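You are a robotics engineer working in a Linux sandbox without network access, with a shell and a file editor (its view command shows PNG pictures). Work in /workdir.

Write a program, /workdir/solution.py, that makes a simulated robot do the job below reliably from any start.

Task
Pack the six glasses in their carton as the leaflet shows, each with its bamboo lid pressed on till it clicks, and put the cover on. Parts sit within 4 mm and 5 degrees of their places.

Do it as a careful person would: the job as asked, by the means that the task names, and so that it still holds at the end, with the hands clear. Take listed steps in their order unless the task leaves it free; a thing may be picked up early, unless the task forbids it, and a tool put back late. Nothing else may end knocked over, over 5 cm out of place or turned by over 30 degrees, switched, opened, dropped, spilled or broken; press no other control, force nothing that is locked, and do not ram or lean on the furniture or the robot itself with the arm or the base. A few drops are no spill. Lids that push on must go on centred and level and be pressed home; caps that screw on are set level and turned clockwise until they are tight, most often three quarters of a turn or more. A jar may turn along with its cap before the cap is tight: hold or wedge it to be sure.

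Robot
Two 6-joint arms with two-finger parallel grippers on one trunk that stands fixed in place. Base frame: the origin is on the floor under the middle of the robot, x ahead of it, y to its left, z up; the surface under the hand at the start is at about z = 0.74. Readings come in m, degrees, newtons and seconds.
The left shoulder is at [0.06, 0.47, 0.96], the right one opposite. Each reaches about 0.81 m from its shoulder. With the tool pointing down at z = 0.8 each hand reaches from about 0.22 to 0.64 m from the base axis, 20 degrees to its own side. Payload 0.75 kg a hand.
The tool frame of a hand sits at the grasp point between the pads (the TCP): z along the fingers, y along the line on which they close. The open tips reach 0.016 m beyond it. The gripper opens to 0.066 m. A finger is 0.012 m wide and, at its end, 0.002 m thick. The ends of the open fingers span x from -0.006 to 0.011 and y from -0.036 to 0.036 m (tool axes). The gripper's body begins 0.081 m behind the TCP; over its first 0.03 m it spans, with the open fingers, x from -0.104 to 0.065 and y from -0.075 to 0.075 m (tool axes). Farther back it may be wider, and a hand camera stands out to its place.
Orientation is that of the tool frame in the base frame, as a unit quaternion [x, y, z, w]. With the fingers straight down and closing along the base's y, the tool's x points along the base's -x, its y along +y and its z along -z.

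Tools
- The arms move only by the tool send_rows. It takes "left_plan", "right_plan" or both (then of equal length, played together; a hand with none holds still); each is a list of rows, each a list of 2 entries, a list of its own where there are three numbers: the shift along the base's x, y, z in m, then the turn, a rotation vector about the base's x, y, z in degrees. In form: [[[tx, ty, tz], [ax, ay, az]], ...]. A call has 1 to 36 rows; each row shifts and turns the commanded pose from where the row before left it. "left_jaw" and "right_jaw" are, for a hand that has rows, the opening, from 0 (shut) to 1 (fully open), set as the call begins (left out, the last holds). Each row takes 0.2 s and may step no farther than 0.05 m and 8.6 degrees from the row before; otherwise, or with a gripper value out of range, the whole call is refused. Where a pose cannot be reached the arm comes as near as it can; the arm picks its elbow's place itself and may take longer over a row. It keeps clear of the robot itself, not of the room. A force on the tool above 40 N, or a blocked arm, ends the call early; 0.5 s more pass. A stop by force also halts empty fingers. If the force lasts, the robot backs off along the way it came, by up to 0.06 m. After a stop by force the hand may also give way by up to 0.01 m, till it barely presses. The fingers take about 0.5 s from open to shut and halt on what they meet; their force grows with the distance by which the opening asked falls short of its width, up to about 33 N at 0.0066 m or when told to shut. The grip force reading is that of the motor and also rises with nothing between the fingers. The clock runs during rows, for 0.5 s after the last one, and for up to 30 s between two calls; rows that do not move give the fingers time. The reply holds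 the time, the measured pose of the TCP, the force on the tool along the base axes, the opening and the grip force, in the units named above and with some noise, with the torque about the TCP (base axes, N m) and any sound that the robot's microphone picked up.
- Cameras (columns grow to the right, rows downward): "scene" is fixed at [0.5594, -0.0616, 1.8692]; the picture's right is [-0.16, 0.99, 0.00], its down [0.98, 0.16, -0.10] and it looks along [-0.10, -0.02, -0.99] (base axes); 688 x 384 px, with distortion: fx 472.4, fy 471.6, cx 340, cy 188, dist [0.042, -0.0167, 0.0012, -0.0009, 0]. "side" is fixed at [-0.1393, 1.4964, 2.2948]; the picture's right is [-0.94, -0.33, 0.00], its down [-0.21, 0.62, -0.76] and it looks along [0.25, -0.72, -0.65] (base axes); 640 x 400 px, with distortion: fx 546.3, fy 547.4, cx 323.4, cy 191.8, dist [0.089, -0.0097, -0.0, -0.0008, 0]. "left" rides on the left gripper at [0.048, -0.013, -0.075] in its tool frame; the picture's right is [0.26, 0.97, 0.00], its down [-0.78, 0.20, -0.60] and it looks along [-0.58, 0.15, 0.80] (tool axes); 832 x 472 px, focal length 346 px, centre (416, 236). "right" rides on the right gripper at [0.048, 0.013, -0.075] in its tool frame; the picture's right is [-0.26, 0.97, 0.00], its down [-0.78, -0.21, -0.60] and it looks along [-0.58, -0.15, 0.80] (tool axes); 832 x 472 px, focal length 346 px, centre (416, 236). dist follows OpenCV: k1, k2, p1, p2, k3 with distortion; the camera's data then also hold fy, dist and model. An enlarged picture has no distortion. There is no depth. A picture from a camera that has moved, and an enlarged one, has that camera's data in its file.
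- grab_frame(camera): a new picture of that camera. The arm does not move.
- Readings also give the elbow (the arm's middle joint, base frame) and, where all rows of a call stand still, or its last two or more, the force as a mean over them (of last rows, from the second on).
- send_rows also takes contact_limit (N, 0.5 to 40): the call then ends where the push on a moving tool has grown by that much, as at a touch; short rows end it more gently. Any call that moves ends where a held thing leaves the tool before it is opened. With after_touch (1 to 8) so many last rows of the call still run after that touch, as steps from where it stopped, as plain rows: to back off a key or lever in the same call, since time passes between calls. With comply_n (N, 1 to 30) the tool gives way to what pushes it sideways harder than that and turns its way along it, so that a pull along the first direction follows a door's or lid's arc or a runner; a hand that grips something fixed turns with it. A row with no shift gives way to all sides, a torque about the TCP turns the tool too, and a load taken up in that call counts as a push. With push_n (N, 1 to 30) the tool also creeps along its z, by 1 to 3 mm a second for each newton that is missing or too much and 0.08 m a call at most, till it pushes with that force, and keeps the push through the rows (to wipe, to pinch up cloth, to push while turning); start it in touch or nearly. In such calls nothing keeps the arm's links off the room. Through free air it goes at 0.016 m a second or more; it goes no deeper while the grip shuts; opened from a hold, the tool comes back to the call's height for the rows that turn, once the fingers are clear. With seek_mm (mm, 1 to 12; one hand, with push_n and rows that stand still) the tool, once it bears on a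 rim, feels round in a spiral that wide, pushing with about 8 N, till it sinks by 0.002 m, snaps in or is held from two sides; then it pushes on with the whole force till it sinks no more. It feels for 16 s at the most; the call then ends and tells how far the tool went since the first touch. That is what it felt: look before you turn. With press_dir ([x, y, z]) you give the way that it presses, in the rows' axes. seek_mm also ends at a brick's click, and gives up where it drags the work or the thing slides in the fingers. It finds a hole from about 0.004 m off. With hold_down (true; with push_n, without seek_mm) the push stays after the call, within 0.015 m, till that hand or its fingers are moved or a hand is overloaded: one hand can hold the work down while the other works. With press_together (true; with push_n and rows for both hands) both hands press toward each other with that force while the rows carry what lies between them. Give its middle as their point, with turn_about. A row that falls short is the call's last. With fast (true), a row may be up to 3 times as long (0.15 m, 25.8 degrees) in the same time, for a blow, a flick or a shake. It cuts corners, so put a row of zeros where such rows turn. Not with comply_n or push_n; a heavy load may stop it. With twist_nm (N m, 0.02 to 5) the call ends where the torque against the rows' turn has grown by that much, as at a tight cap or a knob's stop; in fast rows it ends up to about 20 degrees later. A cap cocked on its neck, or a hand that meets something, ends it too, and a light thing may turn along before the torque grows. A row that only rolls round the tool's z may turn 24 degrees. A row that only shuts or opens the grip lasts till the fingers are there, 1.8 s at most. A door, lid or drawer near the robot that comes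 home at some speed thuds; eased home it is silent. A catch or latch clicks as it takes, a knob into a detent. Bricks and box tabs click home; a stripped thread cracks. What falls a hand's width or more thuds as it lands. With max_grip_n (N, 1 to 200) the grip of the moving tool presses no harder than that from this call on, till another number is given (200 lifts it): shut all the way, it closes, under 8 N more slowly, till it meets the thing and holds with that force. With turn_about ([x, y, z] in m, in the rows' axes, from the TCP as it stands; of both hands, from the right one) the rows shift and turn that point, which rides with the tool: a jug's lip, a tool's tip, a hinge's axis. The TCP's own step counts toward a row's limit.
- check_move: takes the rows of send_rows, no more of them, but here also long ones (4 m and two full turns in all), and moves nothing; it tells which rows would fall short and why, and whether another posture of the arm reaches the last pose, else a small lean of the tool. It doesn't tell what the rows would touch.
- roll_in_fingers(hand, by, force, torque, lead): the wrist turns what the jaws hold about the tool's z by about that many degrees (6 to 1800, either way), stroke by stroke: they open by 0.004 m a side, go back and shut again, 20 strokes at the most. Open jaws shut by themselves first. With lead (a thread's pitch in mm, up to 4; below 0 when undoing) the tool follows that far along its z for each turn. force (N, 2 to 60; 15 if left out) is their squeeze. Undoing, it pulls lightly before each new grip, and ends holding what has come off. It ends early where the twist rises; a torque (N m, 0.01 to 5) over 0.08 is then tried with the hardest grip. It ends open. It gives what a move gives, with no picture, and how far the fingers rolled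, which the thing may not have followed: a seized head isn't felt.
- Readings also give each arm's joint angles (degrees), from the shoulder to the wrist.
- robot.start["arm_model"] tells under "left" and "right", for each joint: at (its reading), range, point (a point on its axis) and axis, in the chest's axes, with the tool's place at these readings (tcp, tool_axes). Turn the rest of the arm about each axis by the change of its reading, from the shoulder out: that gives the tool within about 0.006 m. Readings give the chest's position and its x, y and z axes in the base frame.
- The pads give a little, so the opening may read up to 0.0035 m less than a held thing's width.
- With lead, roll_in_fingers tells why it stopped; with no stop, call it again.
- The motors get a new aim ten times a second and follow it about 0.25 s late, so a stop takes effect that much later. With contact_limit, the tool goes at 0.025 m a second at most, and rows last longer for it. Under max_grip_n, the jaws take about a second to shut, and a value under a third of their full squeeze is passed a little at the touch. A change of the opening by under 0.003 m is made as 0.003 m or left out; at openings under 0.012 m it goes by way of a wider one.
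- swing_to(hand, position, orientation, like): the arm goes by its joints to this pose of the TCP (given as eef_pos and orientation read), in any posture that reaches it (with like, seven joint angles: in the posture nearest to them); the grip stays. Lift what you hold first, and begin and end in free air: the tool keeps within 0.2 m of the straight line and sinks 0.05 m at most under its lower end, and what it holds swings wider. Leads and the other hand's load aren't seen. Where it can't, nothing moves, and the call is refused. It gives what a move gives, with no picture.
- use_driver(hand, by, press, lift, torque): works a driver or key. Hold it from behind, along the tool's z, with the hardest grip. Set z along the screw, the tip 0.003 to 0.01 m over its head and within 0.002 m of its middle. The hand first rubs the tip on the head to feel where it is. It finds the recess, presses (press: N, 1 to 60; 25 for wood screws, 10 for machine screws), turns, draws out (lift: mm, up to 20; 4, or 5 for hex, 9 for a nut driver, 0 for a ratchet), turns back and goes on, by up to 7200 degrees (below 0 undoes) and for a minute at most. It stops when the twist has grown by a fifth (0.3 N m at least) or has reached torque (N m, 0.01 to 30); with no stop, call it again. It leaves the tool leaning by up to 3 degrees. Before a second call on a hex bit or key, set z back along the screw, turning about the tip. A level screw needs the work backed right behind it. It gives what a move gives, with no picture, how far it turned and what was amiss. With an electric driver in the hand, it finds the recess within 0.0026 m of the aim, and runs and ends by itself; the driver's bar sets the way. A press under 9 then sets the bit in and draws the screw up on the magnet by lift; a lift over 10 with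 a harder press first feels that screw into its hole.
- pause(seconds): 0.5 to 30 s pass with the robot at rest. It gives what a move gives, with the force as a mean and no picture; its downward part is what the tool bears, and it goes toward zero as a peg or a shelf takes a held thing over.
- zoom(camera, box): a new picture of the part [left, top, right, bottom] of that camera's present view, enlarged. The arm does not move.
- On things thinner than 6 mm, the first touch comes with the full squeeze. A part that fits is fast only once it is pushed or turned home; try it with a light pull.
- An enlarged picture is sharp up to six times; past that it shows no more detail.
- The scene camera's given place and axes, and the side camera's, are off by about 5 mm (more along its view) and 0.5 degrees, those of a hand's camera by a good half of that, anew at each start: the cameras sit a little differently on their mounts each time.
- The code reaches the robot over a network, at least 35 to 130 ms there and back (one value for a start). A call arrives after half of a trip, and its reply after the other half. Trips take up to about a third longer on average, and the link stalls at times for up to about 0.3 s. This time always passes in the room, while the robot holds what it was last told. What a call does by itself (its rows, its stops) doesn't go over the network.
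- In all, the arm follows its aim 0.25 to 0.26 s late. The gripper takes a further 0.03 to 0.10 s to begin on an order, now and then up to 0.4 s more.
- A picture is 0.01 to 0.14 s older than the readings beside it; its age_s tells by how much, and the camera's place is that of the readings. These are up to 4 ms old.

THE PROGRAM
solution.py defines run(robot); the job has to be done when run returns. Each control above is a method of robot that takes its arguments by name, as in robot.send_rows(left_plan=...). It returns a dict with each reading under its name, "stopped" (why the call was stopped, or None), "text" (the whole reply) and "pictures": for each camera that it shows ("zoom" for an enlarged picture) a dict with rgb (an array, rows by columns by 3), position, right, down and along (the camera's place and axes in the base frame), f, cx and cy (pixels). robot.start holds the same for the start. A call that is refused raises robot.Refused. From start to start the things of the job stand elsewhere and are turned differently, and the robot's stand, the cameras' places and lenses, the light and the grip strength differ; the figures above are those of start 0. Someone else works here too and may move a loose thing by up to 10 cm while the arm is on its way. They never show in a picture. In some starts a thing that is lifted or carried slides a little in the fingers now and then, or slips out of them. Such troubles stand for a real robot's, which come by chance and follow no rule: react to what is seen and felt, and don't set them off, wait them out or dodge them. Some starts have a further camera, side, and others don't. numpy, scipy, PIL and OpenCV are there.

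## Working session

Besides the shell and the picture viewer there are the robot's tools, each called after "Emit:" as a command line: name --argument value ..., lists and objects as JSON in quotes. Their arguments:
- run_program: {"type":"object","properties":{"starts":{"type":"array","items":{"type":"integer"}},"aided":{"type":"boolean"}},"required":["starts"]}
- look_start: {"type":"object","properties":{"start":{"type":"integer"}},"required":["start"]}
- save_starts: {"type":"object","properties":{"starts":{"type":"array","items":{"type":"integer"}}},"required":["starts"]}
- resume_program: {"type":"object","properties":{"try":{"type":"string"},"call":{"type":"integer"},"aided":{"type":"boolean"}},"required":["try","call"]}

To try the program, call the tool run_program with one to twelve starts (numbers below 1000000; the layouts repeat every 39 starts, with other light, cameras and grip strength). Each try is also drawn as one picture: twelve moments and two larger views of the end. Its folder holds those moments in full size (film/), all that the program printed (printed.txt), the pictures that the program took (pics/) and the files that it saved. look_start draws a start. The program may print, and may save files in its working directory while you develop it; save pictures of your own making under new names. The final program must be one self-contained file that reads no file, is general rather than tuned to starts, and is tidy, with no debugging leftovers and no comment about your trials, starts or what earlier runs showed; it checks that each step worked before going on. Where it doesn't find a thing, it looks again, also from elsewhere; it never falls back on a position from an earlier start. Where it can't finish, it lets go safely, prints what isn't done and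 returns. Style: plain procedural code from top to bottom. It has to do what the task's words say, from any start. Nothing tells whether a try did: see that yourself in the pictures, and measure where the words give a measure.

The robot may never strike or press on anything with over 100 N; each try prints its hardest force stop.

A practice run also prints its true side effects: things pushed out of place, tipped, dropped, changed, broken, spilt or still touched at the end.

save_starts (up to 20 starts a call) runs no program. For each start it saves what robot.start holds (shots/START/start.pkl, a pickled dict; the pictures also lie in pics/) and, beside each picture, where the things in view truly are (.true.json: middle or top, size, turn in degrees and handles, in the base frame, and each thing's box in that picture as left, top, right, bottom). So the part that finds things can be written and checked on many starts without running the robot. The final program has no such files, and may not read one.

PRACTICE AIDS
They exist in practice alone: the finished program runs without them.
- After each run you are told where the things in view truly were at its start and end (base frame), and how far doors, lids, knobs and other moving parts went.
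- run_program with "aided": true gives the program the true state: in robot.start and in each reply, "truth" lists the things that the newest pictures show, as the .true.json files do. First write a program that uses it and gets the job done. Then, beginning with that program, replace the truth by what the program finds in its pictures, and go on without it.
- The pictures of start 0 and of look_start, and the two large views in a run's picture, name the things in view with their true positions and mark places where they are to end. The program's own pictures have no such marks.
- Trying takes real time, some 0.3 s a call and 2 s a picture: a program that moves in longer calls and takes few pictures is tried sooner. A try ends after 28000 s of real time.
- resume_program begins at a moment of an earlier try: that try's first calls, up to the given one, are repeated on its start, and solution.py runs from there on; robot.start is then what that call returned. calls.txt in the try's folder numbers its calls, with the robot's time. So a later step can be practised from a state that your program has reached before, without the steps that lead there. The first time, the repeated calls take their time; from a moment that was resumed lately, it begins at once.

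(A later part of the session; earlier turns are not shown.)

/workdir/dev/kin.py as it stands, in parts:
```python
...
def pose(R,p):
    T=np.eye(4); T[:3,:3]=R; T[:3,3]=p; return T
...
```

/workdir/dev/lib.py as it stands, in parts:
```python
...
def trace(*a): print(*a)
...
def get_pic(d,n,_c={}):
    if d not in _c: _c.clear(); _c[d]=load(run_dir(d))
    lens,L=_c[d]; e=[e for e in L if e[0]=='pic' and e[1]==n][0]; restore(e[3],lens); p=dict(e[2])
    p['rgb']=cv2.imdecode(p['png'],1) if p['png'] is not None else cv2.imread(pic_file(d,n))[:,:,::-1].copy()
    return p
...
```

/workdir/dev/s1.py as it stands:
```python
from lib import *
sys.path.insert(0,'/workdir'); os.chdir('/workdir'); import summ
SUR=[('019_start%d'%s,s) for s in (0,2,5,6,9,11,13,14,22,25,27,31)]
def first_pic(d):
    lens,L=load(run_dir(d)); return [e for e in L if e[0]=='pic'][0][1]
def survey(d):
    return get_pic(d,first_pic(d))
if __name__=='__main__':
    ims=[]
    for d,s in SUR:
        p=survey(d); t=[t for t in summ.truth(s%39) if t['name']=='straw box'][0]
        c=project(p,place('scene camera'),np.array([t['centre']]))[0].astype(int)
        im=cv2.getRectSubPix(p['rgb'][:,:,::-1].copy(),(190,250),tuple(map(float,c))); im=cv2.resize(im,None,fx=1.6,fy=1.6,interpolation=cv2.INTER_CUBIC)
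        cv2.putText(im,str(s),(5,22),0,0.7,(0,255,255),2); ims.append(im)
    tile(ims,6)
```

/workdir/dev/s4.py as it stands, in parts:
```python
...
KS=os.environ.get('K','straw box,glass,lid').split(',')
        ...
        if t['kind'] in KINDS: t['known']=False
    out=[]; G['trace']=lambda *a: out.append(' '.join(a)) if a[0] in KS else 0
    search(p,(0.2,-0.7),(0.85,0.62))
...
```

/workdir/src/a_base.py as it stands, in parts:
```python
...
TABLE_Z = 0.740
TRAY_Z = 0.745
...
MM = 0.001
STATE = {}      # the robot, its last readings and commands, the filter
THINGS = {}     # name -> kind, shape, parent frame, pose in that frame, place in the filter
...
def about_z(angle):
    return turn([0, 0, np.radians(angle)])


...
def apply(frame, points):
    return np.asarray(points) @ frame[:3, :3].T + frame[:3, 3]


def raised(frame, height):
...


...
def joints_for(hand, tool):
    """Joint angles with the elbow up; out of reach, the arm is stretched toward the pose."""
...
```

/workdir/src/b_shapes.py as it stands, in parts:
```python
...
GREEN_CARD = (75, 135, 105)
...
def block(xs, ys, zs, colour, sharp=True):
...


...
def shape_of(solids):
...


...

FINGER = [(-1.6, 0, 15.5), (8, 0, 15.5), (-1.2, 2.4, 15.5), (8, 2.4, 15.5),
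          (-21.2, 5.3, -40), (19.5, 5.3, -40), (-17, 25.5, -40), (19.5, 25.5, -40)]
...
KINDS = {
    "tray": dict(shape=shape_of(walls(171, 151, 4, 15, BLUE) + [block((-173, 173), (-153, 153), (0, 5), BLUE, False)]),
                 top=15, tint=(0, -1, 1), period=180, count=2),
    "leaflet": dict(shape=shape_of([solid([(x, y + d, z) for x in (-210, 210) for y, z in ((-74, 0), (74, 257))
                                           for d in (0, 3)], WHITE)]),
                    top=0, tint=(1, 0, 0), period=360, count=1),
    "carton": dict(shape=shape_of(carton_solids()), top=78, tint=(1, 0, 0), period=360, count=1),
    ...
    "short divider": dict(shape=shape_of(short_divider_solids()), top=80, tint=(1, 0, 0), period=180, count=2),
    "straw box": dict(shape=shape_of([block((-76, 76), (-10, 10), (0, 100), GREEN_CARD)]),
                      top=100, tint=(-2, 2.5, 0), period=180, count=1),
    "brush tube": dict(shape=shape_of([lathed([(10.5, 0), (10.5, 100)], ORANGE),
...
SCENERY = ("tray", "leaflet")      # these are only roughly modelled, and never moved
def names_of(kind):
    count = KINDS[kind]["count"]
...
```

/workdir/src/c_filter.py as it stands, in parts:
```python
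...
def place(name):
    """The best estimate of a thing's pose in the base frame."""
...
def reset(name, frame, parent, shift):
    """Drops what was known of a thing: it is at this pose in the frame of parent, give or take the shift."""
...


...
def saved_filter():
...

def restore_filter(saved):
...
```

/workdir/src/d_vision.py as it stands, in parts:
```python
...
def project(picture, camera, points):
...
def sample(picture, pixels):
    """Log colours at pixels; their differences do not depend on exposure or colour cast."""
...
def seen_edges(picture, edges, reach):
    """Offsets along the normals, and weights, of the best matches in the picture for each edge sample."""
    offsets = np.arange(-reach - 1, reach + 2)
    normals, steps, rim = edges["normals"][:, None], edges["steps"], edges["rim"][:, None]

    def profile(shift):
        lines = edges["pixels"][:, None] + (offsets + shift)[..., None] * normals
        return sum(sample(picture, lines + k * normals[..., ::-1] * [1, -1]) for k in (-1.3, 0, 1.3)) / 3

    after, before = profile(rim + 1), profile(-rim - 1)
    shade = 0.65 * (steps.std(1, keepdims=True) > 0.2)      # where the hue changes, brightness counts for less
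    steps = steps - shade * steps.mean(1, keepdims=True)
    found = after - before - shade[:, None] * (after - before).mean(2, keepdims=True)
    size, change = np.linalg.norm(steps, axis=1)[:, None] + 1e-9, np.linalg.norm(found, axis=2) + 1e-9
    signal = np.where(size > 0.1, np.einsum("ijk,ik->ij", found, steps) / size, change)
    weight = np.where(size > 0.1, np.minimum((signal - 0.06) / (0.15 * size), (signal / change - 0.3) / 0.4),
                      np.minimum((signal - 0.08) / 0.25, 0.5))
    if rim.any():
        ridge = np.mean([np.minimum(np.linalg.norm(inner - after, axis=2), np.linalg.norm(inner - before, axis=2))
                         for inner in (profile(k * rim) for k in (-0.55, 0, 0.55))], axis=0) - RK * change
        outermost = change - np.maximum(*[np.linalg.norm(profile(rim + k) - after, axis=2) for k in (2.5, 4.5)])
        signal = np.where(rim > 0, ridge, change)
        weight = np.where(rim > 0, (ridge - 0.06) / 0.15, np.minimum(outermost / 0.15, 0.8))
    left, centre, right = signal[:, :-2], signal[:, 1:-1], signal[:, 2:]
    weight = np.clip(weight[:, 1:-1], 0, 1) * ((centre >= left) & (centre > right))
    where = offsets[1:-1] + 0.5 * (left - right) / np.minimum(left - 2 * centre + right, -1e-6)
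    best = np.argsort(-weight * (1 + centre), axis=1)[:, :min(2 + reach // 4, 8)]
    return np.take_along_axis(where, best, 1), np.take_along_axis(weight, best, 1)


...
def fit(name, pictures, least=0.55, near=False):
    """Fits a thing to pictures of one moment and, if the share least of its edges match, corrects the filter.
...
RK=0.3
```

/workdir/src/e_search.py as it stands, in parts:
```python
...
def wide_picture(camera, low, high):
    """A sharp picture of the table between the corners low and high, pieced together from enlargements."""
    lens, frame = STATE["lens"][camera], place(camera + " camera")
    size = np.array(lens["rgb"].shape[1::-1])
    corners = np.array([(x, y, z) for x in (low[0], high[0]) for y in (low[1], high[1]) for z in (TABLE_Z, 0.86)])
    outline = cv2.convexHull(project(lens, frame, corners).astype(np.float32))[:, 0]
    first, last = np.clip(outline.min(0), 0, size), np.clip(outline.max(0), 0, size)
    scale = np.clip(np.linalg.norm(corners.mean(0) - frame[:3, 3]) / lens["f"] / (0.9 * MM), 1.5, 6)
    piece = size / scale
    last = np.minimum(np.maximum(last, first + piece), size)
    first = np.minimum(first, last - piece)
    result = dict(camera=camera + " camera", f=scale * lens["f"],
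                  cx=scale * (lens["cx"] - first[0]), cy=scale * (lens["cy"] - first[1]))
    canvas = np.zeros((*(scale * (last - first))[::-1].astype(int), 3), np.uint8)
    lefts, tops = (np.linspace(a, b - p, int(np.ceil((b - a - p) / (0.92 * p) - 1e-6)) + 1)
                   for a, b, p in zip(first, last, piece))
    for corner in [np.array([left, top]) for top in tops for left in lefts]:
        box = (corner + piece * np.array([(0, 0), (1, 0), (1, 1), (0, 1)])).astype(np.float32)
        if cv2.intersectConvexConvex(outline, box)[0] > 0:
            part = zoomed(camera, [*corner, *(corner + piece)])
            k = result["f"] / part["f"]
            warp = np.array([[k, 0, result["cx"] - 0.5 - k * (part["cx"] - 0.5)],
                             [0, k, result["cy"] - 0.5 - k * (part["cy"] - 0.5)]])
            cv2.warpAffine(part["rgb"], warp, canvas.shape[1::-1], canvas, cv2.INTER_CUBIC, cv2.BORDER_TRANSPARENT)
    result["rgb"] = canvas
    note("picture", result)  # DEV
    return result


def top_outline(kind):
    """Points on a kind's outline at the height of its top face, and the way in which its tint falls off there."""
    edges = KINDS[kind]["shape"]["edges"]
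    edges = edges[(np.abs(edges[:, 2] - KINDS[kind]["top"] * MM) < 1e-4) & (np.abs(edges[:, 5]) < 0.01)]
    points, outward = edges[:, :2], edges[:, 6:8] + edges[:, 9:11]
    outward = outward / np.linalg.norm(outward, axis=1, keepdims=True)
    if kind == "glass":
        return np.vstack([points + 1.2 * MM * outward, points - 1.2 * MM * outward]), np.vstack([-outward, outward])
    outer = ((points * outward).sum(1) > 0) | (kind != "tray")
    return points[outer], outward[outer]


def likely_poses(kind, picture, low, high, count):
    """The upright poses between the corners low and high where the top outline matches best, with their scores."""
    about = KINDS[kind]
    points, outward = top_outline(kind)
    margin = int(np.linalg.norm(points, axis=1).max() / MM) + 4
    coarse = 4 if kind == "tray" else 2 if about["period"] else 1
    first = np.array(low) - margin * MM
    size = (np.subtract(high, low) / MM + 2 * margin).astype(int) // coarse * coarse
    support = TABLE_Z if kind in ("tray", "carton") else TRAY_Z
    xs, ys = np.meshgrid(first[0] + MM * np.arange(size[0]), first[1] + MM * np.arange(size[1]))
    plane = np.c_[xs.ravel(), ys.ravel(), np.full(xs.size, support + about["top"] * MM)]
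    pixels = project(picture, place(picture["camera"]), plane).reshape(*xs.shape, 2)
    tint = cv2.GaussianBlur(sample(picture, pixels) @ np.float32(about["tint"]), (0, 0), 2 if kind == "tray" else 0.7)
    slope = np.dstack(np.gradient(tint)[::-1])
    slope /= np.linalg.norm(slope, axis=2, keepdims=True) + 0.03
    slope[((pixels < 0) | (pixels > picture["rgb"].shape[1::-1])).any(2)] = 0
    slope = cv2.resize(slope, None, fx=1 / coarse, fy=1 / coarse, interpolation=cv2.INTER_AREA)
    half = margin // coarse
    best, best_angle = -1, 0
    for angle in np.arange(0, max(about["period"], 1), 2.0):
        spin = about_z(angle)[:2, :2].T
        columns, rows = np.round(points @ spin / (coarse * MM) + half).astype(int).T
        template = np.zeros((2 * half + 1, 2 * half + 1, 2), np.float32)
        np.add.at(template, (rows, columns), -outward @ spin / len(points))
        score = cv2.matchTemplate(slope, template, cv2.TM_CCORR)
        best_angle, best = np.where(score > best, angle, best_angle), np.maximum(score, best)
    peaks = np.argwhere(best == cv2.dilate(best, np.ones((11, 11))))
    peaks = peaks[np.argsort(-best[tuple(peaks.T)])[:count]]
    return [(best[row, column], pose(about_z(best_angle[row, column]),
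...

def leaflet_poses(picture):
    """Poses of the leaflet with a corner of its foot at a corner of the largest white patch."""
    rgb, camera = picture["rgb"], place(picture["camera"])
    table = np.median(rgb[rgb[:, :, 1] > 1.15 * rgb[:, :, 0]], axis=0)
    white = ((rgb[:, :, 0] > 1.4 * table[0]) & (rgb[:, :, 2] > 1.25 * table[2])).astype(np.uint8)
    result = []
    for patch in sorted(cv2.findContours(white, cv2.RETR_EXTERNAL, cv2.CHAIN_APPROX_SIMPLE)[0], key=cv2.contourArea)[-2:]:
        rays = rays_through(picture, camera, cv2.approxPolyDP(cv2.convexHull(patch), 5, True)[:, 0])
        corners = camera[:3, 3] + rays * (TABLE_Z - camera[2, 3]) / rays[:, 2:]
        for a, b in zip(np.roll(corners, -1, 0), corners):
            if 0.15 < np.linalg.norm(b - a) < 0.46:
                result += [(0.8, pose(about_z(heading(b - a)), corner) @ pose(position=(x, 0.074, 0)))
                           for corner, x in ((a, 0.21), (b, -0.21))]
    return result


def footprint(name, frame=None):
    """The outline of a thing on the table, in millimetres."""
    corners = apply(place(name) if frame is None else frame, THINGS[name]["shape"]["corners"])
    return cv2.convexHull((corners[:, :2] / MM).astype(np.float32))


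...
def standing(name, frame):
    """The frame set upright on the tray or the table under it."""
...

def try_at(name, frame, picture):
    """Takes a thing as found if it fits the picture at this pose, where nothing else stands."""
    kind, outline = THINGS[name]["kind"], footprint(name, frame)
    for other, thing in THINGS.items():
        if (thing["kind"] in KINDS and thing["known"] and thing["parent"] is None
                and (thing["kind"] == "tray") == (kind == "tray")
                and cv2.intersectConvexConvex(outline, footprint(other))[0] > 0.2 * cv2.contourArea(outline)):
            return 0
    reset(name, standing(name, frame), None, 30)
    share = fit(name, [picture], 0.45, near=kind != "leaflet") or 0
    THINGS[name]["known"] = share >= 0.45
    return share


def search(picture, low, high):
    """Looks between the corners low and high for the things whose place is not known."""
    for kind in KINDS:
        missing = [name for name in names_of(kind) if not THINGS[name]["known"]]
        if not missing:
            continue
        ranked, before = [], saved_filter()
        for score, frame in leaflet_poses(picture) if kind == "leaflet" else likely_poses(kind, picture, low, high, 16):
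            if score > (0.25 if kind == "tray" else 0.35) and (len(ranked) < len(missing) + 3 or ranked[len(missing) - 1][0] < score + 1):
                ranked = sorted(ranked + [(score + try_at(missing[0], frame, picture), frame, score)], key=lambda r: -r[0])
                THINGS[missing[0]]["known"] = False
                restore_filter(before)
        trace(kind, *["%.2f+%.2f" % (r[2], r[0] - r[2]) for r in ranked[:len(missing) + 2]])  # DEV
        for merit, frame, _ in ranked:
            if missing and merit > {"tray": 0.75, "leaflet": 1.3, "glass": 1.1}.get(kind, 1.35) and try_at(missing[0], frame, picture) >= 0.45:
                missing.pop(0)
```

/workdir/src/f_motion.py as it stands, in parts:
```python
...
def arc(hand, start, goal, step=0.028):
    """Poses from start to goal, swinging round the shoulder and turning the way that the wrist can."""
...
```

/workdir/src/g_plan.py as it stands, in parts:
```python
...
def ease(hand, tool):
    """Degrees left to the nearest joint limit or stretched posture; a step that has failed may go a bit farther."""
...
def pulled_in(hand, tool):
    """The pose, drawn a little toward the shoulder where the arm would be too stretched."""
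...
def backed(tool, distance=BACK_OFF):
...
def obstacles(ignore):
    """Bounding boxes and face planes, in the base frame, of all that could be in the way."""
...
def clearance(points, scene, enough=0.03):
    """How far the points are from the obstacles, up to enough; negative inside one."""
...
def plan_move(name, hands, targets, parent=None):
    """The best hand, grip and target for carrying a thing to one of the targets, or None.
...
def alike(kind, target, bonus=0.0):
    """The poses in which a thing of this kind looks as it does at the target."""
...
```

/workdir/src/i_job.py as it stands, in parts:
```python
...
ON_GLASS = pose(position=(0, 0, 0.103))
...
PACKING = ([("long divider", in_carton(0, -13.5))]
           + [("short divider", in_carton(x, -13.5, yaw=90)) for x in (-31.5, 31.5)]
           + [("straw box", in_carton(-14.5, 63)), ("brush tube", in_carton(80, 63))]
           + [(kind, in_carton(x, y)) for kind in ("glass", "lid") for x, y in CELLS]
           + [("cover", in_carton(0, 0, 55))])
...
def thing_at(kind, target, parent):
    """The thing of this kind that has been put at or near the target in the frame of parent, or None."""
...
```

View /workdir/v/a.png

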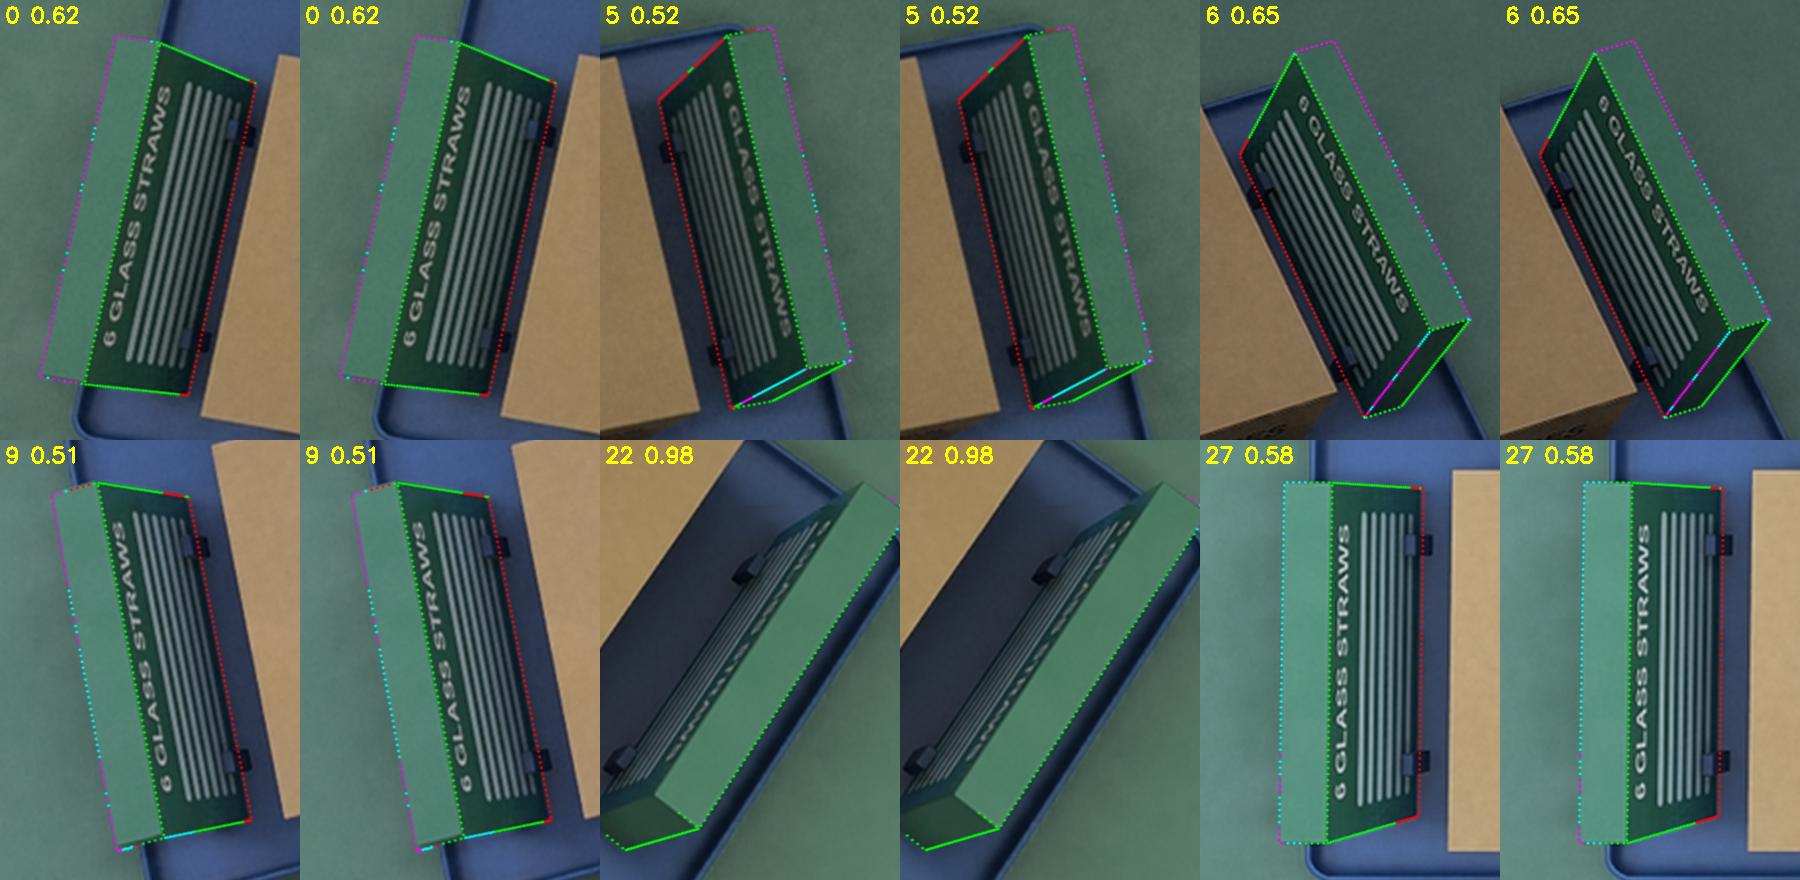

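```bash
cd /workdir; python3 - <<'E'
def sub(f,a,b):
    s=open(f).read(); assert s.count(a)==1,(f,a,s.count(a)); open(f,'w').write(s.replace(a,b))
sub('src/b_shapes.py','''FINGER = [''','''def straw_box_shape():
    """Its dark foot does not show against its shadow."""
    shape = shape_of([block((-76, 76), (-10, 10), (0, 100), GREEN_CARD)])
    shape["edges"] = shape["edges"][shape["edges"][:, 2] > 20 * MM]
    return shape


FINGER = [''')
sub('src/b_shapes.py','''shape=shape_of([block((-76, 76), (-10, 10), (0, 100), GREEN_CARD)]),
                      top=100''','''shape=straw_box_shape(), top=100''')
E
cd dev; (P_TINT="(-1,1.8,0)" K="straw box" python3 s4.py > /tmp/o1 & P_TINT="(-2,2.5,0)" K="straw box" python3 s4.py > /tmp/o2; wait); cat /tmp/o1 /tmp/o2
```

```text
0 scen straw box 0.71+0.94 0.63+0.56 0.54+0.33  
2 scen straw box 0.82+0.82 0.65+0.38 0.63+0.34  
5 scen straw box 0.72+0.87 0.56+0.28 0.56+0.27  
6 scen straw box 0.68+0.94 0.60+0.74 0.69+0.60  
9 scen straw box 0.74+0.82 0.56+0.61 0.56+0.51  
11 scen straw box 0.72+0.92 0.60+0.52 0.62+0.42  
13 scen straw box 0.75+0.87 0.67+0.44 0.65+0.00  
14 scen straw box 0.65+0.93 0.68+0.01 0.68+0.00 MISSING tray 2 
22 scen straw box 0.83+0.98 0.67+0.60 0.63+0.13  
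25 scen straw box 0.76+0.99 0.63+0.75 0.66+0.38  
27 scen straw box 0.71+0.90 0.55+0.67 0.57+0.37  
31 scen straw box 0.70+0.96 0.75+0.00 0.75+0.00  
7 scen straw box 0.75+0.82 0.56+0.64 0.66+0.00  
28 scen straw box 0.74+0.90 0.61+0.47 0.59+0.48  
0 scen straw box 0.62+0.94 0.61+0.33 0.60+0.34  
2 scen straw box 0.71+0.82 0.60+0.49 0.54+0.36  
5 scen straw box 0.65+0.87 0.54+0.28 0.54+0.27  
6 scen straw box 0.57+0.94 0.69+0.59 0.68+0.58  
9 scen straw box 0.60+0.83 0.59+0.51 0.53+0.06  
11 scen straw box 0.61+0.92 0.58+0.36 0.55+0.34  
13 scen straw box 0.70+0.87 0.71+0.39 0.57+0.00  
14 scen straw box 0.51+0.93 0.59+0.56 0.64+0.46 MISSING tray 2 
22 scen straw box 0.76+0.98 0.60+0.60 0.71+0.41  
25 scen straw box 0.70+0.99 0.71+0.42 0.72+0.40  
27 scen straw box 0.62+0.90 0.52+0.04 0.56+0.00  
31 scen straw box 0.60+0.96 0.67+0.00 0.66+0.00  
7 scen straw box 0.67+0.82 0.51+0.49 0.51+0.46  BAD ('glass 6', 13, array([0.46, 0.37]))
28 scen straw box 0.63+0.90 0.58+0.35 0.57+0.34  
```

```bash
cd /workdir; python3 - <<'E'
def sub(f,a,b):
    s=open(f).read(); assert s.count(a)==1,(f,a,s.count(a)); open(f,'w').write(s.replace(a,b))
sub('src/b_shapes.py','tint=(-2, 2.5, 0)','tint=(-1, 1.8, 0)')
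sub('src/d_vision.py','RK=0.3\n','')
sub('src/d_vision.py','''        ridge = np.mean([np.minimum(np.linalg.norm(inner - after, axis=2), np.linalg.norm(inner - before, axis=2))
                         for inner in (profile(k * rim) for k in (-0.55, 0, 0.55))], axis=0) - RK * change
''','''        ridge = np.mean([np.minimum(np.linalg.norm(inner - after, axis=2), np.linalg.norm(inner - before, axis=2))
                         for inner in (profile(k * rim) for k in (-0.55, 0, 0.55))], axis=0) - 0.3 * change
''')
f='src/e_search.py'
s=open(f).read()
a=s.index('def top_outline'); b=s.index('def footprint')
s=s[:a]+'''def top_outline(kind):
    """Points on a kind's outline at the height of its top face, and the way in which its tint falls off there."""
    edges = KINDS[kind]["shape"]["edges"]
    edges = edges[(np.abs(edges[:, 2] - KINDS[kind]["top"] * MM) < 1e-4) & (np.abs(edges[:, 5]) < 0.01)]
    points, outward = edges[:, :2], edges[:, 6:8] + edges[:, 9:11]
    outward = outward / np.linalg.norm(outward, axis=1, keepdims=True)
    if kind == "glass":
        return np.vstack([points + 1.2 * MM * outward, points - 1.2 * MM * outward]), np.vstack([-outward, outward])
    return points, outward


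def from_above(picture, first, size, height):
    """The log colours on a level plane from the corner first on, a pixel to the millimetre; zero out of view."""
    xs, ys = np.meshgrid(first[0] + MM * np.arange(size[0]), first[1] + MM * np.arange(size[1]))
    plane = np.c_[xs.ravel(), ys.ravel(), np.full(xs.size, height)]
    pixels = project(picture, place(picture["camera"]), plane).reshape(*xs.shape, 2)
    return sample(picture, pixels) * ((pixels >= 0) & (pixels < picture["rgb"].shape[1::-1])).all(2, keepdims=True)


def likely_poses(kind, picture, low, high):
    """The upright poses between the corners low and high where the top outline matches best, with their scores."""
    about = KINDS[kind]
    points, outward = top_outline(kind)
    margin = int(np.linalg.norm(points, axis=1).max() / MM) + 4
    coarse = 2 if about["period"] else 1
    first = np.array(low) - margin * MM
    size = (np.subtract(high, low) / MM + 2 * margin).astype(int) // coarse * coarse
    support = TABLE_Z if kind == "carton" else TRAY_Z
    tint = from_above(picture, first, size, support + about["top"] * MM) @ np.float32(about["tint"])
    slope = np.dstack(np.gradient(cv2.GaussianBlur(tint, (0, 0), 0.7))[::-1])
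    slope /= np.linalg.norm(slope, axis=2, keepdims=True) + 0.03
    slope = cv2.resize(slope, None, fx=1 / coarse, fy=1 / coarse, interpolation=cv2.INTER_AREA)
    half = margin // coarse
    best, best_angle = -1, 0
    for angle in np.arange(0, max(about["period"], 1), 2.0):
        spin = about_z(angle)[:2, :2].T
        columns, rows = np.round(points @ spin / (coarse * MM) + half).astype(int).T
        template = np.zeros((2 * half + 1, 2 * half + 1, 2), np.float32)
        np.add.at(template, (rows, columns), -outward @ spin / len(points))
        score = cv2.matchTemplate(slope, template, cv2.TM_CCORR)
        best_angle, best = np.where(score > best, angle, best_angle), np.maximum(score, best)
    peaks = np.argwhere((best == cv2.dilate(best, np.ones((11, 11)))) & (best > 0.35))
    peaks = peaks[np.argsort(-best[tuple(peaks.T)])[:16]]
    return [(best[row, column], pose(about_z(best_angle[row, column]),
                                     [*(first + (np.array([column, row]) + half + 0.5) * coarse * MM - MM / 2), 0]))
            for row, column in peaks]


def tray_poses(picture, low, high):
    """Poses of trays that just take in a large blue patch."""
    first = np.array(low) - 0.05
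    colours = from_above(picture, first, (np.subtract(high, low) / MM + 100).astype(int), TABLE_Z + 0.012)
    blue = (cv2.GaussianBlur(colours, (0, 0), 1.5) @ np.float32([-0.5, -0.5, 1]) > 0.3).astype(np.uint8)
    blue = cv2.morphologyEx(cv2.morphologyEx(blue, cv2.MORPH_OPEN, np.ones((4, 4))), cv2.MORPH_CLOSE, np.ones((31, 31)))
    result = []
    for patch in cv2.findContours(blue, cv2.RETR_EXTERNAL, cv2.CHAIN_APPROX_SIMPLE)[0]:
        middle, sides, angle = cv2.minAreaRect(patch)
        misfit = np.abs(np.sort(sides) - (310, 350)).max()
        if misfit < 40:
            trace("tray patch", np.round(sides))  # DEV
            frame = pose(about_z(angle + 90 * (sides[0] < sides[1])), [*(first + np.array(middle) * MM), 0])
            result.append((1 - misfit / 100, frame))
    return result


'''+s[s.index('def leaflet_poses'):]
a=s.index('def try_at')
s=s[:a]+'''def try_at(name, frame, picture):
    """Takes a thing as found if it fits the picture at this pose, where nothing else stands. Returns how well."""
    kind, outline = THINGS[name]["kind"], footprint(name, frame)
    for other, thing in THINGS.items():
        if (thing["kind"] in KINDS and thing["known"] and thing["parent"] is None
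                and (thing["kind"] == "tray") == (kind == "tray")
                and cv2.intersectConvexConvex(outline, footprint(other))[0] > 0.2 * cv2.contourArea(outline)):
            return 0
    reset(name, standing(name, frame), None, 30)
    least = 0.25 if kind in SCENERY else 0.5
    share = fit(name, [picture], least, near=kind != "leaflet") or 0
    THINGS[name]["known"] = share >= least
    return share


def search(picture, low, high):
    """Looks between the corners low and high for the things whose place is not known."""
    for kind in KINDS:
        missing = [name for name in names_of(kind) if not THINGS[name]["known"]]
        if not missing:
            continue
        candidates = (leaflet_poses(picture) if kind == "leaflet" else tray_poses(picture, low, high) if kind == "tray"
                      else likely_poses(kind, picture, low, high))
        ranked, before = [], saved_filter()
        for score, frame in candidates:
            if len(ranked) < len(missing) + 3 or ranked[len(missing) - 1][0] < score + 1:
                ranked = sorted(ranked + [(score + try_at(missing[0], frame, picture), frame, score)], key=lambda r: -r[0])
                THINGS[missing[0]]["known"] = False
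                restore_filter(before)
        trace(kind, *["%.2f+%.2f" % (r[2], r[0] - r[2]) for r in ranked[:len(missing) + 2]])  # DEV
        for merit, frame, _ in ranked:
            if missing and merit > (1.1 if kind in (*SCENERY, "glass") else 1.4):
                try_at(missing[0], frame, picture)
                missing = [name for name in missing if not THINGS[name]["known"]]
'''
s=s.replace('''            cv2.warpAffine(part["rgb"], warp, canvas.shape[1::-1], canvas, cv2.INTER_CUBIC, cv2.BORDER_TRANSPARENT)
''','''            layer = cv2.warpAffine(part["rgb"], warp, canvas.shape[1::-1], np.zeros_like(canvas), cv2.INTER_CUBIC,
                                   cv2.BORDER_TRANSPARENT)
            new = layer.any(2)
            shared = new & canvas.any(2)
            exposure = (canvas[shared].sum(0) + 1000) / (layer[shared].sum(0) + 1000)
            canvas[new] = np.clip(exposure * layer[new], 1, 255)
''')
open(f,'w').write(s)
sub('src/b_shapes.py','top=15, tint=(0, -1, 1), period=180, count=2','period=180, count=2')
sub('src/b_shapes.py','top=0, tint=(1, 0, 0), period=360, count=1','period=360, count=1')
sub('dev/s4.py',"lambda *a: out.append(' '.join(a)) if a[0] in KS else 0","lambda *a: out.append(' '.join(map(str,a))) if a[0] in KS else 0")
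E
cd dev; (K="tray,tray patch,leaflet" python3 s4.py > /tmp/o1 & SIDE=1 K="straw box,tray,glass" python3 s4.py | grep side > /tmp/o2; wait); cat /tmp/o1 /tmp/o2
```

```text
0 scen tray patch [311. 351.]|tray patch [311. 350.]|tray 0.99+0.76 0.99+0.63|leaflet 0.80+0.57 0.80+0.56 0.80+0.29  
2 scen tray patch [316. 352.]|tray patch [310. 349.]|tray 0.99+0.68 0.94+0.66|leaflet 0.80+0.65 0.80+0.65  
5 scen tray patch [308. 349.]|tray patch [311. 349.]|tray 0.98+0.76 0.99+0.75|leaflet 0.80+0.78 0.80+0.78 0.80+0.72  
6 scen tray patch [310. 352.]|tray patch [352. 313.]|tray 0.98+0.76 0.97+0.62|leaflet 0.80+0.73 0.80+0.73 0.80+0.49  
9 scen tray patch [314. 354.]|tray patch [351. 311.]|tray 0.96+0.85 0.99+0.67|leaflet 0.80+1.00 0.80+0.74 0.80+0.35  
11 scen tray patch [351. 311.]|tray patch [310. 349.]|tray 0.99+0.74 0.99+0.71|leaflet 0.80+0.48 0.80+0.46 0.80+0.46  
13 scen tray patch [317. 355.]|tray patch [354. 312.]|tray 0.93+0.73 0.96+0.56|leaflet 0.80+0.59 0.80+0.59 0.80+0.30  
14 scen tray patch [351. 309.]|tray patch [309. 347.]|tray 0.99+0.81 0.97+0.30|leaflet 0.80+0.77 0.80+0.77 0.80+0.38  
22 scen tray patch [312. 350.]|tray patch [349. 310.]|tray 0.98+0.58 0.99+0.54|leaflet 0.80+0.77 0.80+0.77 0.80+0.65  
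25 scen tray patch [316. 353.]|tray patch [310. 351.]|tray 0.99+0.64 0.94+0.64|leaflet 0.80+0.36 0.80+0.24 0.80+0.22  
27 scen tray patch [315. 354.]|tray patch [354. 315.]|tray 0.95+0.85 0.95+0.67|leaflet 0.80+0.77 0.80+0.76  
31 scen tray patch [353. 312.]|tray patch [351. 310.]|tray 0.97+0.72 0.99+0.62|leaflet 0.80+0.72 0.80+0.72 0.80+0.46  
7 scen tray patch [350. 312.]|tray patch [350. 310.]|tray 1.00+0.83 0.98+0.71|leaflet 0.80+0.64 0.80+0.64 0.80+0.33  
28 scen tray patch [311. 350.]|tray patch [349. 309.]|tray 0.99+0.84 0.99+0.74|leaflet 0.80+0.71 0.80+0.71 0.80+0.51  
0 side tray 0.91+0.28 0.81+0.26|straw box 0.55+1.00 0.55+0.34 0.55+0.23|glass 0.52+0.81 0.49+0.70 0.43+0.73 0.37+0.63 0.52+0.44 0.43+0.40 0.41+0.42 0.38+0.39 MISSING tray 2 glass 4 glass 5 glass 6 lid 2 lid 3 lid 4 lid 5 lid 6 
2 side tray 0.98+0.68|straw box 0.55+0.99 0.64+0.46 0.63+0.46|glass 0.93+1.00 0.92+1.00 0.92+1.00 0.91+1.00 0.77+0.82 0.54+0.84 0.51+0.30 0.55+0.26 MISSING tray 2 
5 side tray 0.93+0.49|straw box 0.59+0.96 0.58+0.54 0.56+0.51|glass 0.63+0.85 0.42+0.90 0.42+0.88 0.40+0.85 0.42+0.75 0.36+0.40 0.42+0.29 0.38+0.33 MISSING tray 2 glass 6 
6 side tray 0.91+0.54 0.92+0.37|straw box 0.55+0.98 0.59+0.51 0.54+0.34|glass 0.45+0.82 0.35+0.86 0.41+0.80 0.42+0.77 0.38+0.82 0.36+0.74 0.40+0.34 0.38+0.34 MISSING glass 6 
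9 side tray 0.95+0.65|straw box 0.57+0.97 0.57+0.00 0.56+0.00|glass 0.92+1.00 0.91+1.00 0.90+1.00 0.84+0.96 0.48+0.88 0.43+0.91 0.49+0.27 0.43+0.32 MISSING tray 2 
11 side tray 0.87+0.67|straw box 0.76+0.96 0.64+0.39 0.56+0.25|glass 0.52+0.61 0.38+0.73 0.39+0.68 0.42+0.61 0.37+0.53 0.35+0.32 0.36+0.23 0.35+0.15 MISSING tray 2 brush tube glass 3 glass 4 glass 5 glass 6 BAD ('short divider 2', 50, array([ 0.44, -0.25])) ('glass 1', 15, array([0.6 , 0.29])) ('glass 2', 13, array([0.52, 0.28])) ('lid 2', 12, array([0.44, 0.28])) ('lid 4', 14, array([0.43, 0.37]))
13 side tray 0.95+0.70|straw box 0.61+0.88 0.66+0.82 0.64+0.82|glass 0.92+1.00 0.90+0.95 0.60+0.90 0.59+0.90 0.38+0.81 0.38+0.75 0.55+0.33 0.61+0.22 MISSING tray 2 BAD ('straw box', 939, array([0.44, 0.46]))
14 side tray|straw box 0.58+0.43 0.52+0.40 0.47+0.21|glass 0.36+0.00 MISSING tray 1 tray 2 carton long divider short divider 1 short divider 2 straw box glass 1 glass 2 glass 3 glass 4 glass 5 glass 6 lid 1 lid 2 lid 3 lid 4 lid 5 lid 6 
22 side tray 0.92+0.58|straw box 0.73+0.69 0.52+0.76 0.57+0.55|glass 0.58+0.83 0.53+0.83 0.54+0.72 0.50+0.74 0.49+0.74 0.58+0.56 0.40+0.34 0.41+0.30 MISSING tray 2 brush tube 
25 side tray 0.81+0.58|straw box 0.75+0.89 0.63+0.33 0.59+0.07|glass 0.36+0.85 0.38+0.49 0.36+0.51 0.39+0.00 MISSING tray 2 long divider short divider 1 short divider 2 glass 2 glass 3 glass 4 glass 5 glass 6 BAD ('glass 1', 16, array([0.47, 0.27]))
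27 side tray 0.96+0.47 0.85+0.54|straw box 0.76+0.89 0.59+0.54 0.57+0.21|glass 0.54+0.78 0.46+0.66 0.45+0.66 0.45+0.66 0.49+0.60 0.44+0.64 0.38+0.60 0.51+0.26 MISSING glass 5 glass 6 
31 side tray 0.97+0.80 0.97+0.49|straw box 0.63+0.98 0.58+0.61 0.57+0.19|glass 0.89+0.96 0.86+0.98 0.85+0.96 0.85+0.93 0.77+0.91 0.67+0.87 0.42+0.38 0.38+0.31  
```

```bash
cd /workdir; for s in 22 25; do echo == $s; grep -n -B7 -A3 "no free way" runs/019_start$s/trace.txt | head -40 | cut -c1-220; done
```

```text
== 22
310- 705   960  look left right carton:0.93 glass 5:0.97
311- 705   960   off 1.0 height 0.7 lean 0.1 Fz -0.6 slip [ 0.86  0.08 -5.56] [0.83 0.88 0.35]
312- 711   966  look left right carton:0.92 glass 5:0.87
313- 711   966 placed glass 5 off 1.3 height 0.6 lean 0.2
314- 711   966 ===== lid0
315- 717   966 check can:57 li1:93 li2:92 li3:- li4:100 li5:- li6:97 cor:100 
316- 717   966 plan lid 5 right tilt 10 score 0.32 yaw 75 to 45
317: 719   970 MISHAP the right hand has no free way
318- 725   970 check can:66 li1:95 li2:95 li3:93 li4:95 li5:91 li6:96 cor:100 
319- 725   970 plan lid 5 right tilt 10 score 0.57 yaw 60 to 45
320: 726   972 MISHAP the right hand has no free way
321- 732   972 check can:66 li1:95 li2:92 li3:93 li4:94 li5:92 li6:96 cor:100 
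322- 732   972 plan lid 5 right tilt 10 score 0.85 yaw 60 to 45
323: 733   974 MISHAP the right hand has no free way
324- 739   974 check can:65 li1:95 li2:92 li3:92 li4:96 li5:92 li6:96 cor:100 
325- 739   974 plan lid 5 right tilt 10 score 0.92 yaw 30 to 45
326: 740   976 MISHAP the right hand has no free way
327- 746   976 check can:65 li1:96 li2:95 li3:93 li4:95 li5:91 li6:95 cor:100 
328- 746   976 plan lid 5 right tilt 10 score 1.03 yaw 75 to 45
329: 747   978 MISHAP the right hand has no free way
330- 753   978 check can:65 li1:95 li2:95 li3:93 li4:96 li5:91 li6:96 cor:100 
331- 753   978 plan lid 5 left tilt 20 score 1.27 yaw -210 to -60
332- 757   988  look left lid 5:0.00
== 25
169- 384   570  look left right carton:0.94 brush tube:0.67
170- 384   570   off 0.2 height 0.2 lean 0.2 Fz 2.4 slip [ 1.9  -0.11  1.03] [-0.93  0.16 -0.02]
171- 390   576  look left right carton:0.96 brush tube:0.74
172- 390   576 placed brush tube off 1.0 height 0.5 lean 0.9
173- 390   576 ===== glass0
174- 396   576 check can:83 gl1:97 gl2:86 gl3:95 gl4:99 gl5:100 gl6:100 li1:96 li2:92 li3:- li4:- li5:- li6:- cor:100 
175- 396   576 plan glass 6 right tilt 20 score 0.73 yaw 60 to 89
176: 398   580 MISHAP the right hand has no free way
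177- 404   580 check can:84 gl1:97 gl2:85 gl3:78 gl4:92 gl5:100 gl6:100 li1:96 li2:92 li3:- li4:- li5:- li6:- cor:100 
178- 404   580 plan glass 6 right tilt 20 score 0.91 yaw 60 to 89
179: 405   582 MISHAP the right hand has no free way
180- 411   582 check can:83 gl1:96 gl2:86 gl3:79 gl4:92 gl5:100 gl6:100 li1:96 li2:92 li3:- li4:- li5:- li6:- cor:100 
181- 411   582 plan glass 6 left tilt 30 score 1.04 yaw 30 to -61
182- 415   596  look left glass 6:0.28
```

```bash
cd /workdir/dev; cat > s6.py <<'E'
from lib import *
for d,n,name,tg in (('019_start22',732,'lid 5',PACKING[11]),('019_start25',404,'glass 6',PACKING[5])):
    p=get_pic(d,n); STATE['failures']=0
    print({k:place(k)[:3,3].round(3) for k in names_of('lid')+names_of('glass')+['left','right','carton']})
    kind,target=tg; parent='carton'
    if kind=='lid': parent,target=thing_at('glass',target,'carton'),ON_GLASS
    plan=plan_move(name,['right'],alike(kind,target),parent)
    goal=backed(place(name)@plan['grip']); start=place('right'); pts=THINGS['right']['shape']['points']; scene=obstacles({'right'})
    print('ease',ease('right',start),ease('right',goal),'clear',clearance(apply(start,pts),scene),clearance(apply(goal,pts),scene))
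    for k in THINGS:
        if THINGS[k]['shape'] and THINGS[k]['known'] and k!='right':
            sc=obstacles(set(THINGS)-{k}); c=[clearance(apply(t,pts),sc) for t in (start,goal)]
            if min(c)<0.03: print(k,c)
    for level in np.arange(0.85,1.2,0.03):
        up,over=(pulled_in('right',raised(e,max(0,level-e[2,3]))) for e in (start,goal)); ac=[pulled_in('right',t) for t in arc('right',up,over)]
        print('%.2f'%level,'%.0f'%min(ease('right',t) for t in [up]+ac),'%.3f'%min(clearance(apply(t,pts),scene) for t in [up]+ac), joints_for('right',over).round())
E
python3 s6.py
```

```text
{'lid 1': array([0.381, 0.198, 0.74 ]), 'lid 2': array([0.383, 0.293, 0.74 ]), 'lid 3': array([0.297, 0.2  , 0.74 ]), 'lid 4': array([0.299, 0.294, 0.74 ]), 'lid 5': array([0.295, 0.104, 0.741]), 'lid 6': array([0.665, 0.316, 0.74 ]), 'glass 1': array([ 0.407, -0.08 ,  0.744]), 'glass 2': array([ 0.407, -0.017,  0.743]), 'glass 3': array([ 0.345, -0.079,  0.743]), 'glass 4': array([ 0.345, -0.018,  0.743]), 'glass 5': array([ 0.282, -0.017,  0.743]), 'glass 6': array([ 0.278, -0.078,  0.744]), 'left': array([0.282, 0.095, 1.02 ]), 'right': array([ 0.211, -0.208,  1.013]), 'carton': array([ 0.345, -0.062,  0.739])}
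plan lid 5 right tilt 10 score 0.32 yaw 75 to 45
ease 41.34444621067962 13.736951457987765 clear 0.03 0.007109619348182938
left [0.03, np.float64(0.007109619348182938)]
0.85 15 -0.006 [67. 53. 45.  2. 71. -8.]
0.88 16 -0.010 [67. 52. 41.  2. 76. -8.]
0.91 14 -0.008 [67. 52. 36.  2. 82. -8.]
0.94 5 -0.023 [67. 54. 27.  2. 89. -8.]
0.97 2 -0.026 [67. 52. 24.  2. 93. -8.]
1.00 2 -0.022 [67. 50. 24.  2. 96. -8.]
1.03 2 -0.021 [ 67.  54.  11.   2. 105.  -7.]
1.06 2 -0.027 [ 67.  51.  11.   2. 107.  -7.]
1.09 -11 -0.014 [ 67.  49.  11.   2. 109.  -7.]
1.12 -11 -0.006 [ 67.  47.  11.   2. 112.  -7.]
1.15 -11 -0.002 [ 67.  45.  11.   2. 114.  -7.]
1.18 -11 -0.002 [ 67.  43.  11.   2. 116.  -7.]
{'lid 1': array([0.45 , 0.083, 0.745]), 'lid 2': array([0.294, 0.099, 0.745]), 'lid 3': array([0.386, 0.278, 0.745]), 'lid 4': array([0.303, 0.28 , 0.745]), 'lid 5': array([0.299, 0.187, 0.745]), 'lid 6': array([0.383, 0.184, 0.745]), 'glass 1': array([ 0.593, -0.026,  0.74 ]), 'glass 2': array([0.472, 0.167, 0.745]), 'glass 3': array([0.29 , 0.227, 0.745]), 'glass 4': array([0.366, 0.224, 0.745]), 'glass 5': array([0.363, 0.138, 0.745]), 'glass 6': array([0.287, 0.141, 0.745]), 'left': array([0.285, 0.09 , 1.013]), 'right': array([ 0.262, -0.129,  0.915]), 'carton': array([ 0.35 , -0.067,  0.74 ])}
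plan glass 6 right tilt 20 score 0.73 yaw 60 to 89
ease 50.168724156536484 20.914974945059228 clear 0.03 -0.011842949584047191
left [0.03, np.float64(-0.011842949584047191)]
0.85 21 -0.012 [71. 47. 47. -4. 67. 12.]
0.88 21 -0.012 [71. 47. 47. -4. 67. 12.]
0.91 21 -0.012 [71. 47. 47. -4. 67. 12.]
0.94 20 -0.015 [71. 47. 42. -4. 72. 12.]
0.97 12 -0.026 [71. 48. 34. -4. 78. 11.]
1.00 2 -0.028 [71. 50. 24. -4. 86. 11.]
1.03 2 -0.024 [71. 47. 24. -4. 88. 11.]
1.06 2 -0.027 [71. 48. 19. -4. 94. 10.]
1.09 2 -0.022 [ 71.  49.  11.  -4. 100.  10.]
1.12 -11 -0.022 [ 71.  47.  11.  -4. 102.  10.]
1.15 -11 -0.022 [ 71.  45.  11.  -4. 104.  10.]
1.18 -11 -0.023 [ 71.  43.  11.  -4. 106.   9.]
```

```bash
cd /workdir; for s in 2 9 11; do echo == $s; grep -B9 -A12 "SOUND" runs/019_start$s/trace.txt | grep -vE " look " | awk '/=====/{print} /SOUND|push|press|placed|off/{print}' | cut -c1-150 | grep -B4 -A5 -E "SOUND" | head -0; python3 - <<E
import re
L=open('runs/019_start$s/trace.txt').read().split('=====')
for blk in L:
    if blk.startswith(' lid'):
        ls=blk.splitlines(); i=[k for k,l in enumerate(ls) if 'SOUND' in l]; j=[k for k,l in enumerate(ls) if 'placed' in l]
        print(ls[0], 'EARLY' if i and j and i[0]<j[-1] else '', [re.sub(r'\s+',' ',l[10:])[:60] for l in ls if re.search('push|press|SOUND|plan',l)])
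E
done; ls runs/019_start2
```

```text
== 2
 lid0 EARLY [' plan lid 6 left tilt 10 score 0.71 yaw -165 to -46', ' push 1.5 [ 0.4 -0.69] 3.5', ' SOUND send_rows snap', ' press 13 [-0.1 0.9 0.5] [0.3, 1.0, 15.3]']
 lid1  [' plan lid 4 left tilt 0 score 0.76 yaw -45 to -211', ' push 1.5 [1.19 2.89] -0.4', ' push 4 [ 1.32 -0.32] 6.8', ' SOUND send_rows snap', ' press 13 [ 0.1 -0.1 1.7] [1.1, -1.2, 15.9]']
 lid2  [' plan lid 2 left tilt 10 score 0.75 yaw -150 to -61', ' push 1.5 [0.75 0.4 ] 4.0', ' SOUND send_rows snap', ' press 13 [-0. 0.5 1.2] [0.2, 0.2, 17.0]']
 lid3  [' plan lid 3 right tilt 20 score 0.57 yaw -225 to 44', ' push 1.5 [ 1.22 -0.13] -0.4', ' SOUND send_rows snap', ' press 13 [1.8 0. 0.6] [-1.2, -2.0, 12.5]']
 lid4  [' plan lid 1 left tilt 0 score 0.81 yaw -75 to -151', ' push 1.5 [0.86 1.69] 0.5', ' press 13 [ 0.6 -0.4 1.5] [-0.3, 1.6, 15.0]', ' SOUND send_rows snap', ' press 21 [ 0.3 -0.4 1.4] [-1.5, 3.9, 22.1]']
 lid5  [' plan lid 5 left tilt 0 score 0.83 yaw 0 to 44', ' push 1.5 [0.81 0.41] 2.7', ' SOUND send_rows snap', ' press 13 [-0.6 1. 1.8] [-0.9, 0.9, 11.6]']
== 9
 lid0  [' plan lid 4 left tilt 20 score 0.57 yaw -135 to -60', ' push 1.5 [ 0.21 -0.57] 5.0', ' SOUND send_rows snap', ' press 13 [1.2 0.9 1.1] [2.7, -2.2, 15.5]']
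 lid1  [' plan lid 2 left tilt 10 score 0.72 yaw -165 to -60', ' push 1.5 [1.08 0.04] 0.8', ' SOUND send_rows snap', ' press 13 [0.4 1.5 1.1] [-0.2, 1.8, 12.2]']
 lid2  [' plan lid 3 left tilt 0 score 0.76 yaw -30 to 60', ' push 1.5 [0.83 1.17] 0.0', ' SOUND send_rows snap', ' press 13 [-0.1 0.2 1.9] [0.7, 0.3, 15.3]']
 lid3 EARLY [' plan lid 6 left tilt 10 score 0.73 yaw 75 to -45', ' push 1.5 [0.74 0.36] 3.5', ' SOUND send_rows snap', ' press 13 [-0.3 0.7 0.3] [0.7, -1.5, 17.6]']
 lid4  [' plan lid 5 left tilt 0 score 0.77 yaw -60 to 60', ' push 1.5 [0.61 0.73] 0.2', ' press 13 [0.8 1.5 1.5] [-2.5, 4.0, 12.2]', ' SOUND send_rows snap', ' press 21 [1.5 1.5 2.5] [-0.1, -1.9, 26.4]']
 lid5  [' plan lid 1 left tilt 0 score 0.82 yaw -180 to 45', ' push 1.5 [1.09 0.2 ] 5.3', ' SOUND send_rows snap', ' press 13 [ 0.1 -0.4 1.9] [1.7, -2.8, 14.8]']
== 11
 lid0  [' plan lid 5 left tilt 20 score 0.57 yaw -120 to -43', ' push 1.5 [ 0.4 -0.14] 2.7', ' SOUND send_rows snap', ' press 13 [0.6 1.6 1.5] [3.3, -3.9, 14.4]']
 lid1  [' plan lid 6 left tilt 10 score 0.72 yaw -150 to -43', ' push 1.5 [1.09 4.72] -0.6', ' push 4 [ 1.17 -0.17] 1.5', ' press 13 [-0. 1.1 0.7] [1.2, -1.3, 14.7]', ' SOUND send_rows snap', ' press 21 [0.1 1.2 2. ] [1.6, -3.4, 24.6]']
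 lid2  [' plan lid 3 left tilt 0 score 0.80 yaw 60 to 62', ' push 1.5 [0.67 0.5 ] 1.2', ' press 13 [-0.1 0.3 1.1] [-2.3, 2.4, 13.4]', ' SOUND send_rows snap', ' press 21 [-0.7 -0.2 2.1] [1.3, -0.4, 24.8]']
 lid3 EARLY [' plan lid 4 left tilt 10 score 0.73 yaw -255 to -43', ' push 1.5 [0.1 0.19] 4.0', ' SOUND send_rows snap', ' press 13 [0.6 0.7 0.2] [-0.8, 0.7, 15.0]']
 lid4  [' plan lid 2 left tilt 0 score 0.79 yaw -105 to 47', ' push 1.5 [0.92 0.46] 0.4', ' SOUND send_rows snap', ' press 13 [ 0.2 -0.6 2. ] [1.8, -1.9, 11.2]']
 lid5  [' plan lid 1 left tilt 0 score 0.82 yaw 60 to 47', ' push 1.5 [1.12 0.91] 3.1', ' press 13 [-0.1 0.1 1.1] [0.5, 0.8, 14.8]', ' SOUND send_rows snap', ' press 21 [-0.2 -0.2 2.1] [-0.1, 0.2, 24.0]']
calls.txt
ck_calibrate.pkl
ck_carton.pkl
ck_cover.pkl
ck_glass0.pkl
ck_glass1.pkl
ck_glass2.pkl
ck_glass3.pkl
ck_glass4.pkl
ck_glass5.pkl
ck_lid0.pkl
ck_lid1.pkl
ck_lid2.pkl
ck_lid3.pkl
ck_lid4.pkl
ck_lid5.pkl
ck_long.pkl
ck_park.pkl
ck_short0.pkl
ck_short1.pkl
ck_straw.pkl
ck_tube.pkl
film
film.png
log.pkl
pics
printed.txt
solution.py
trace.txt
```

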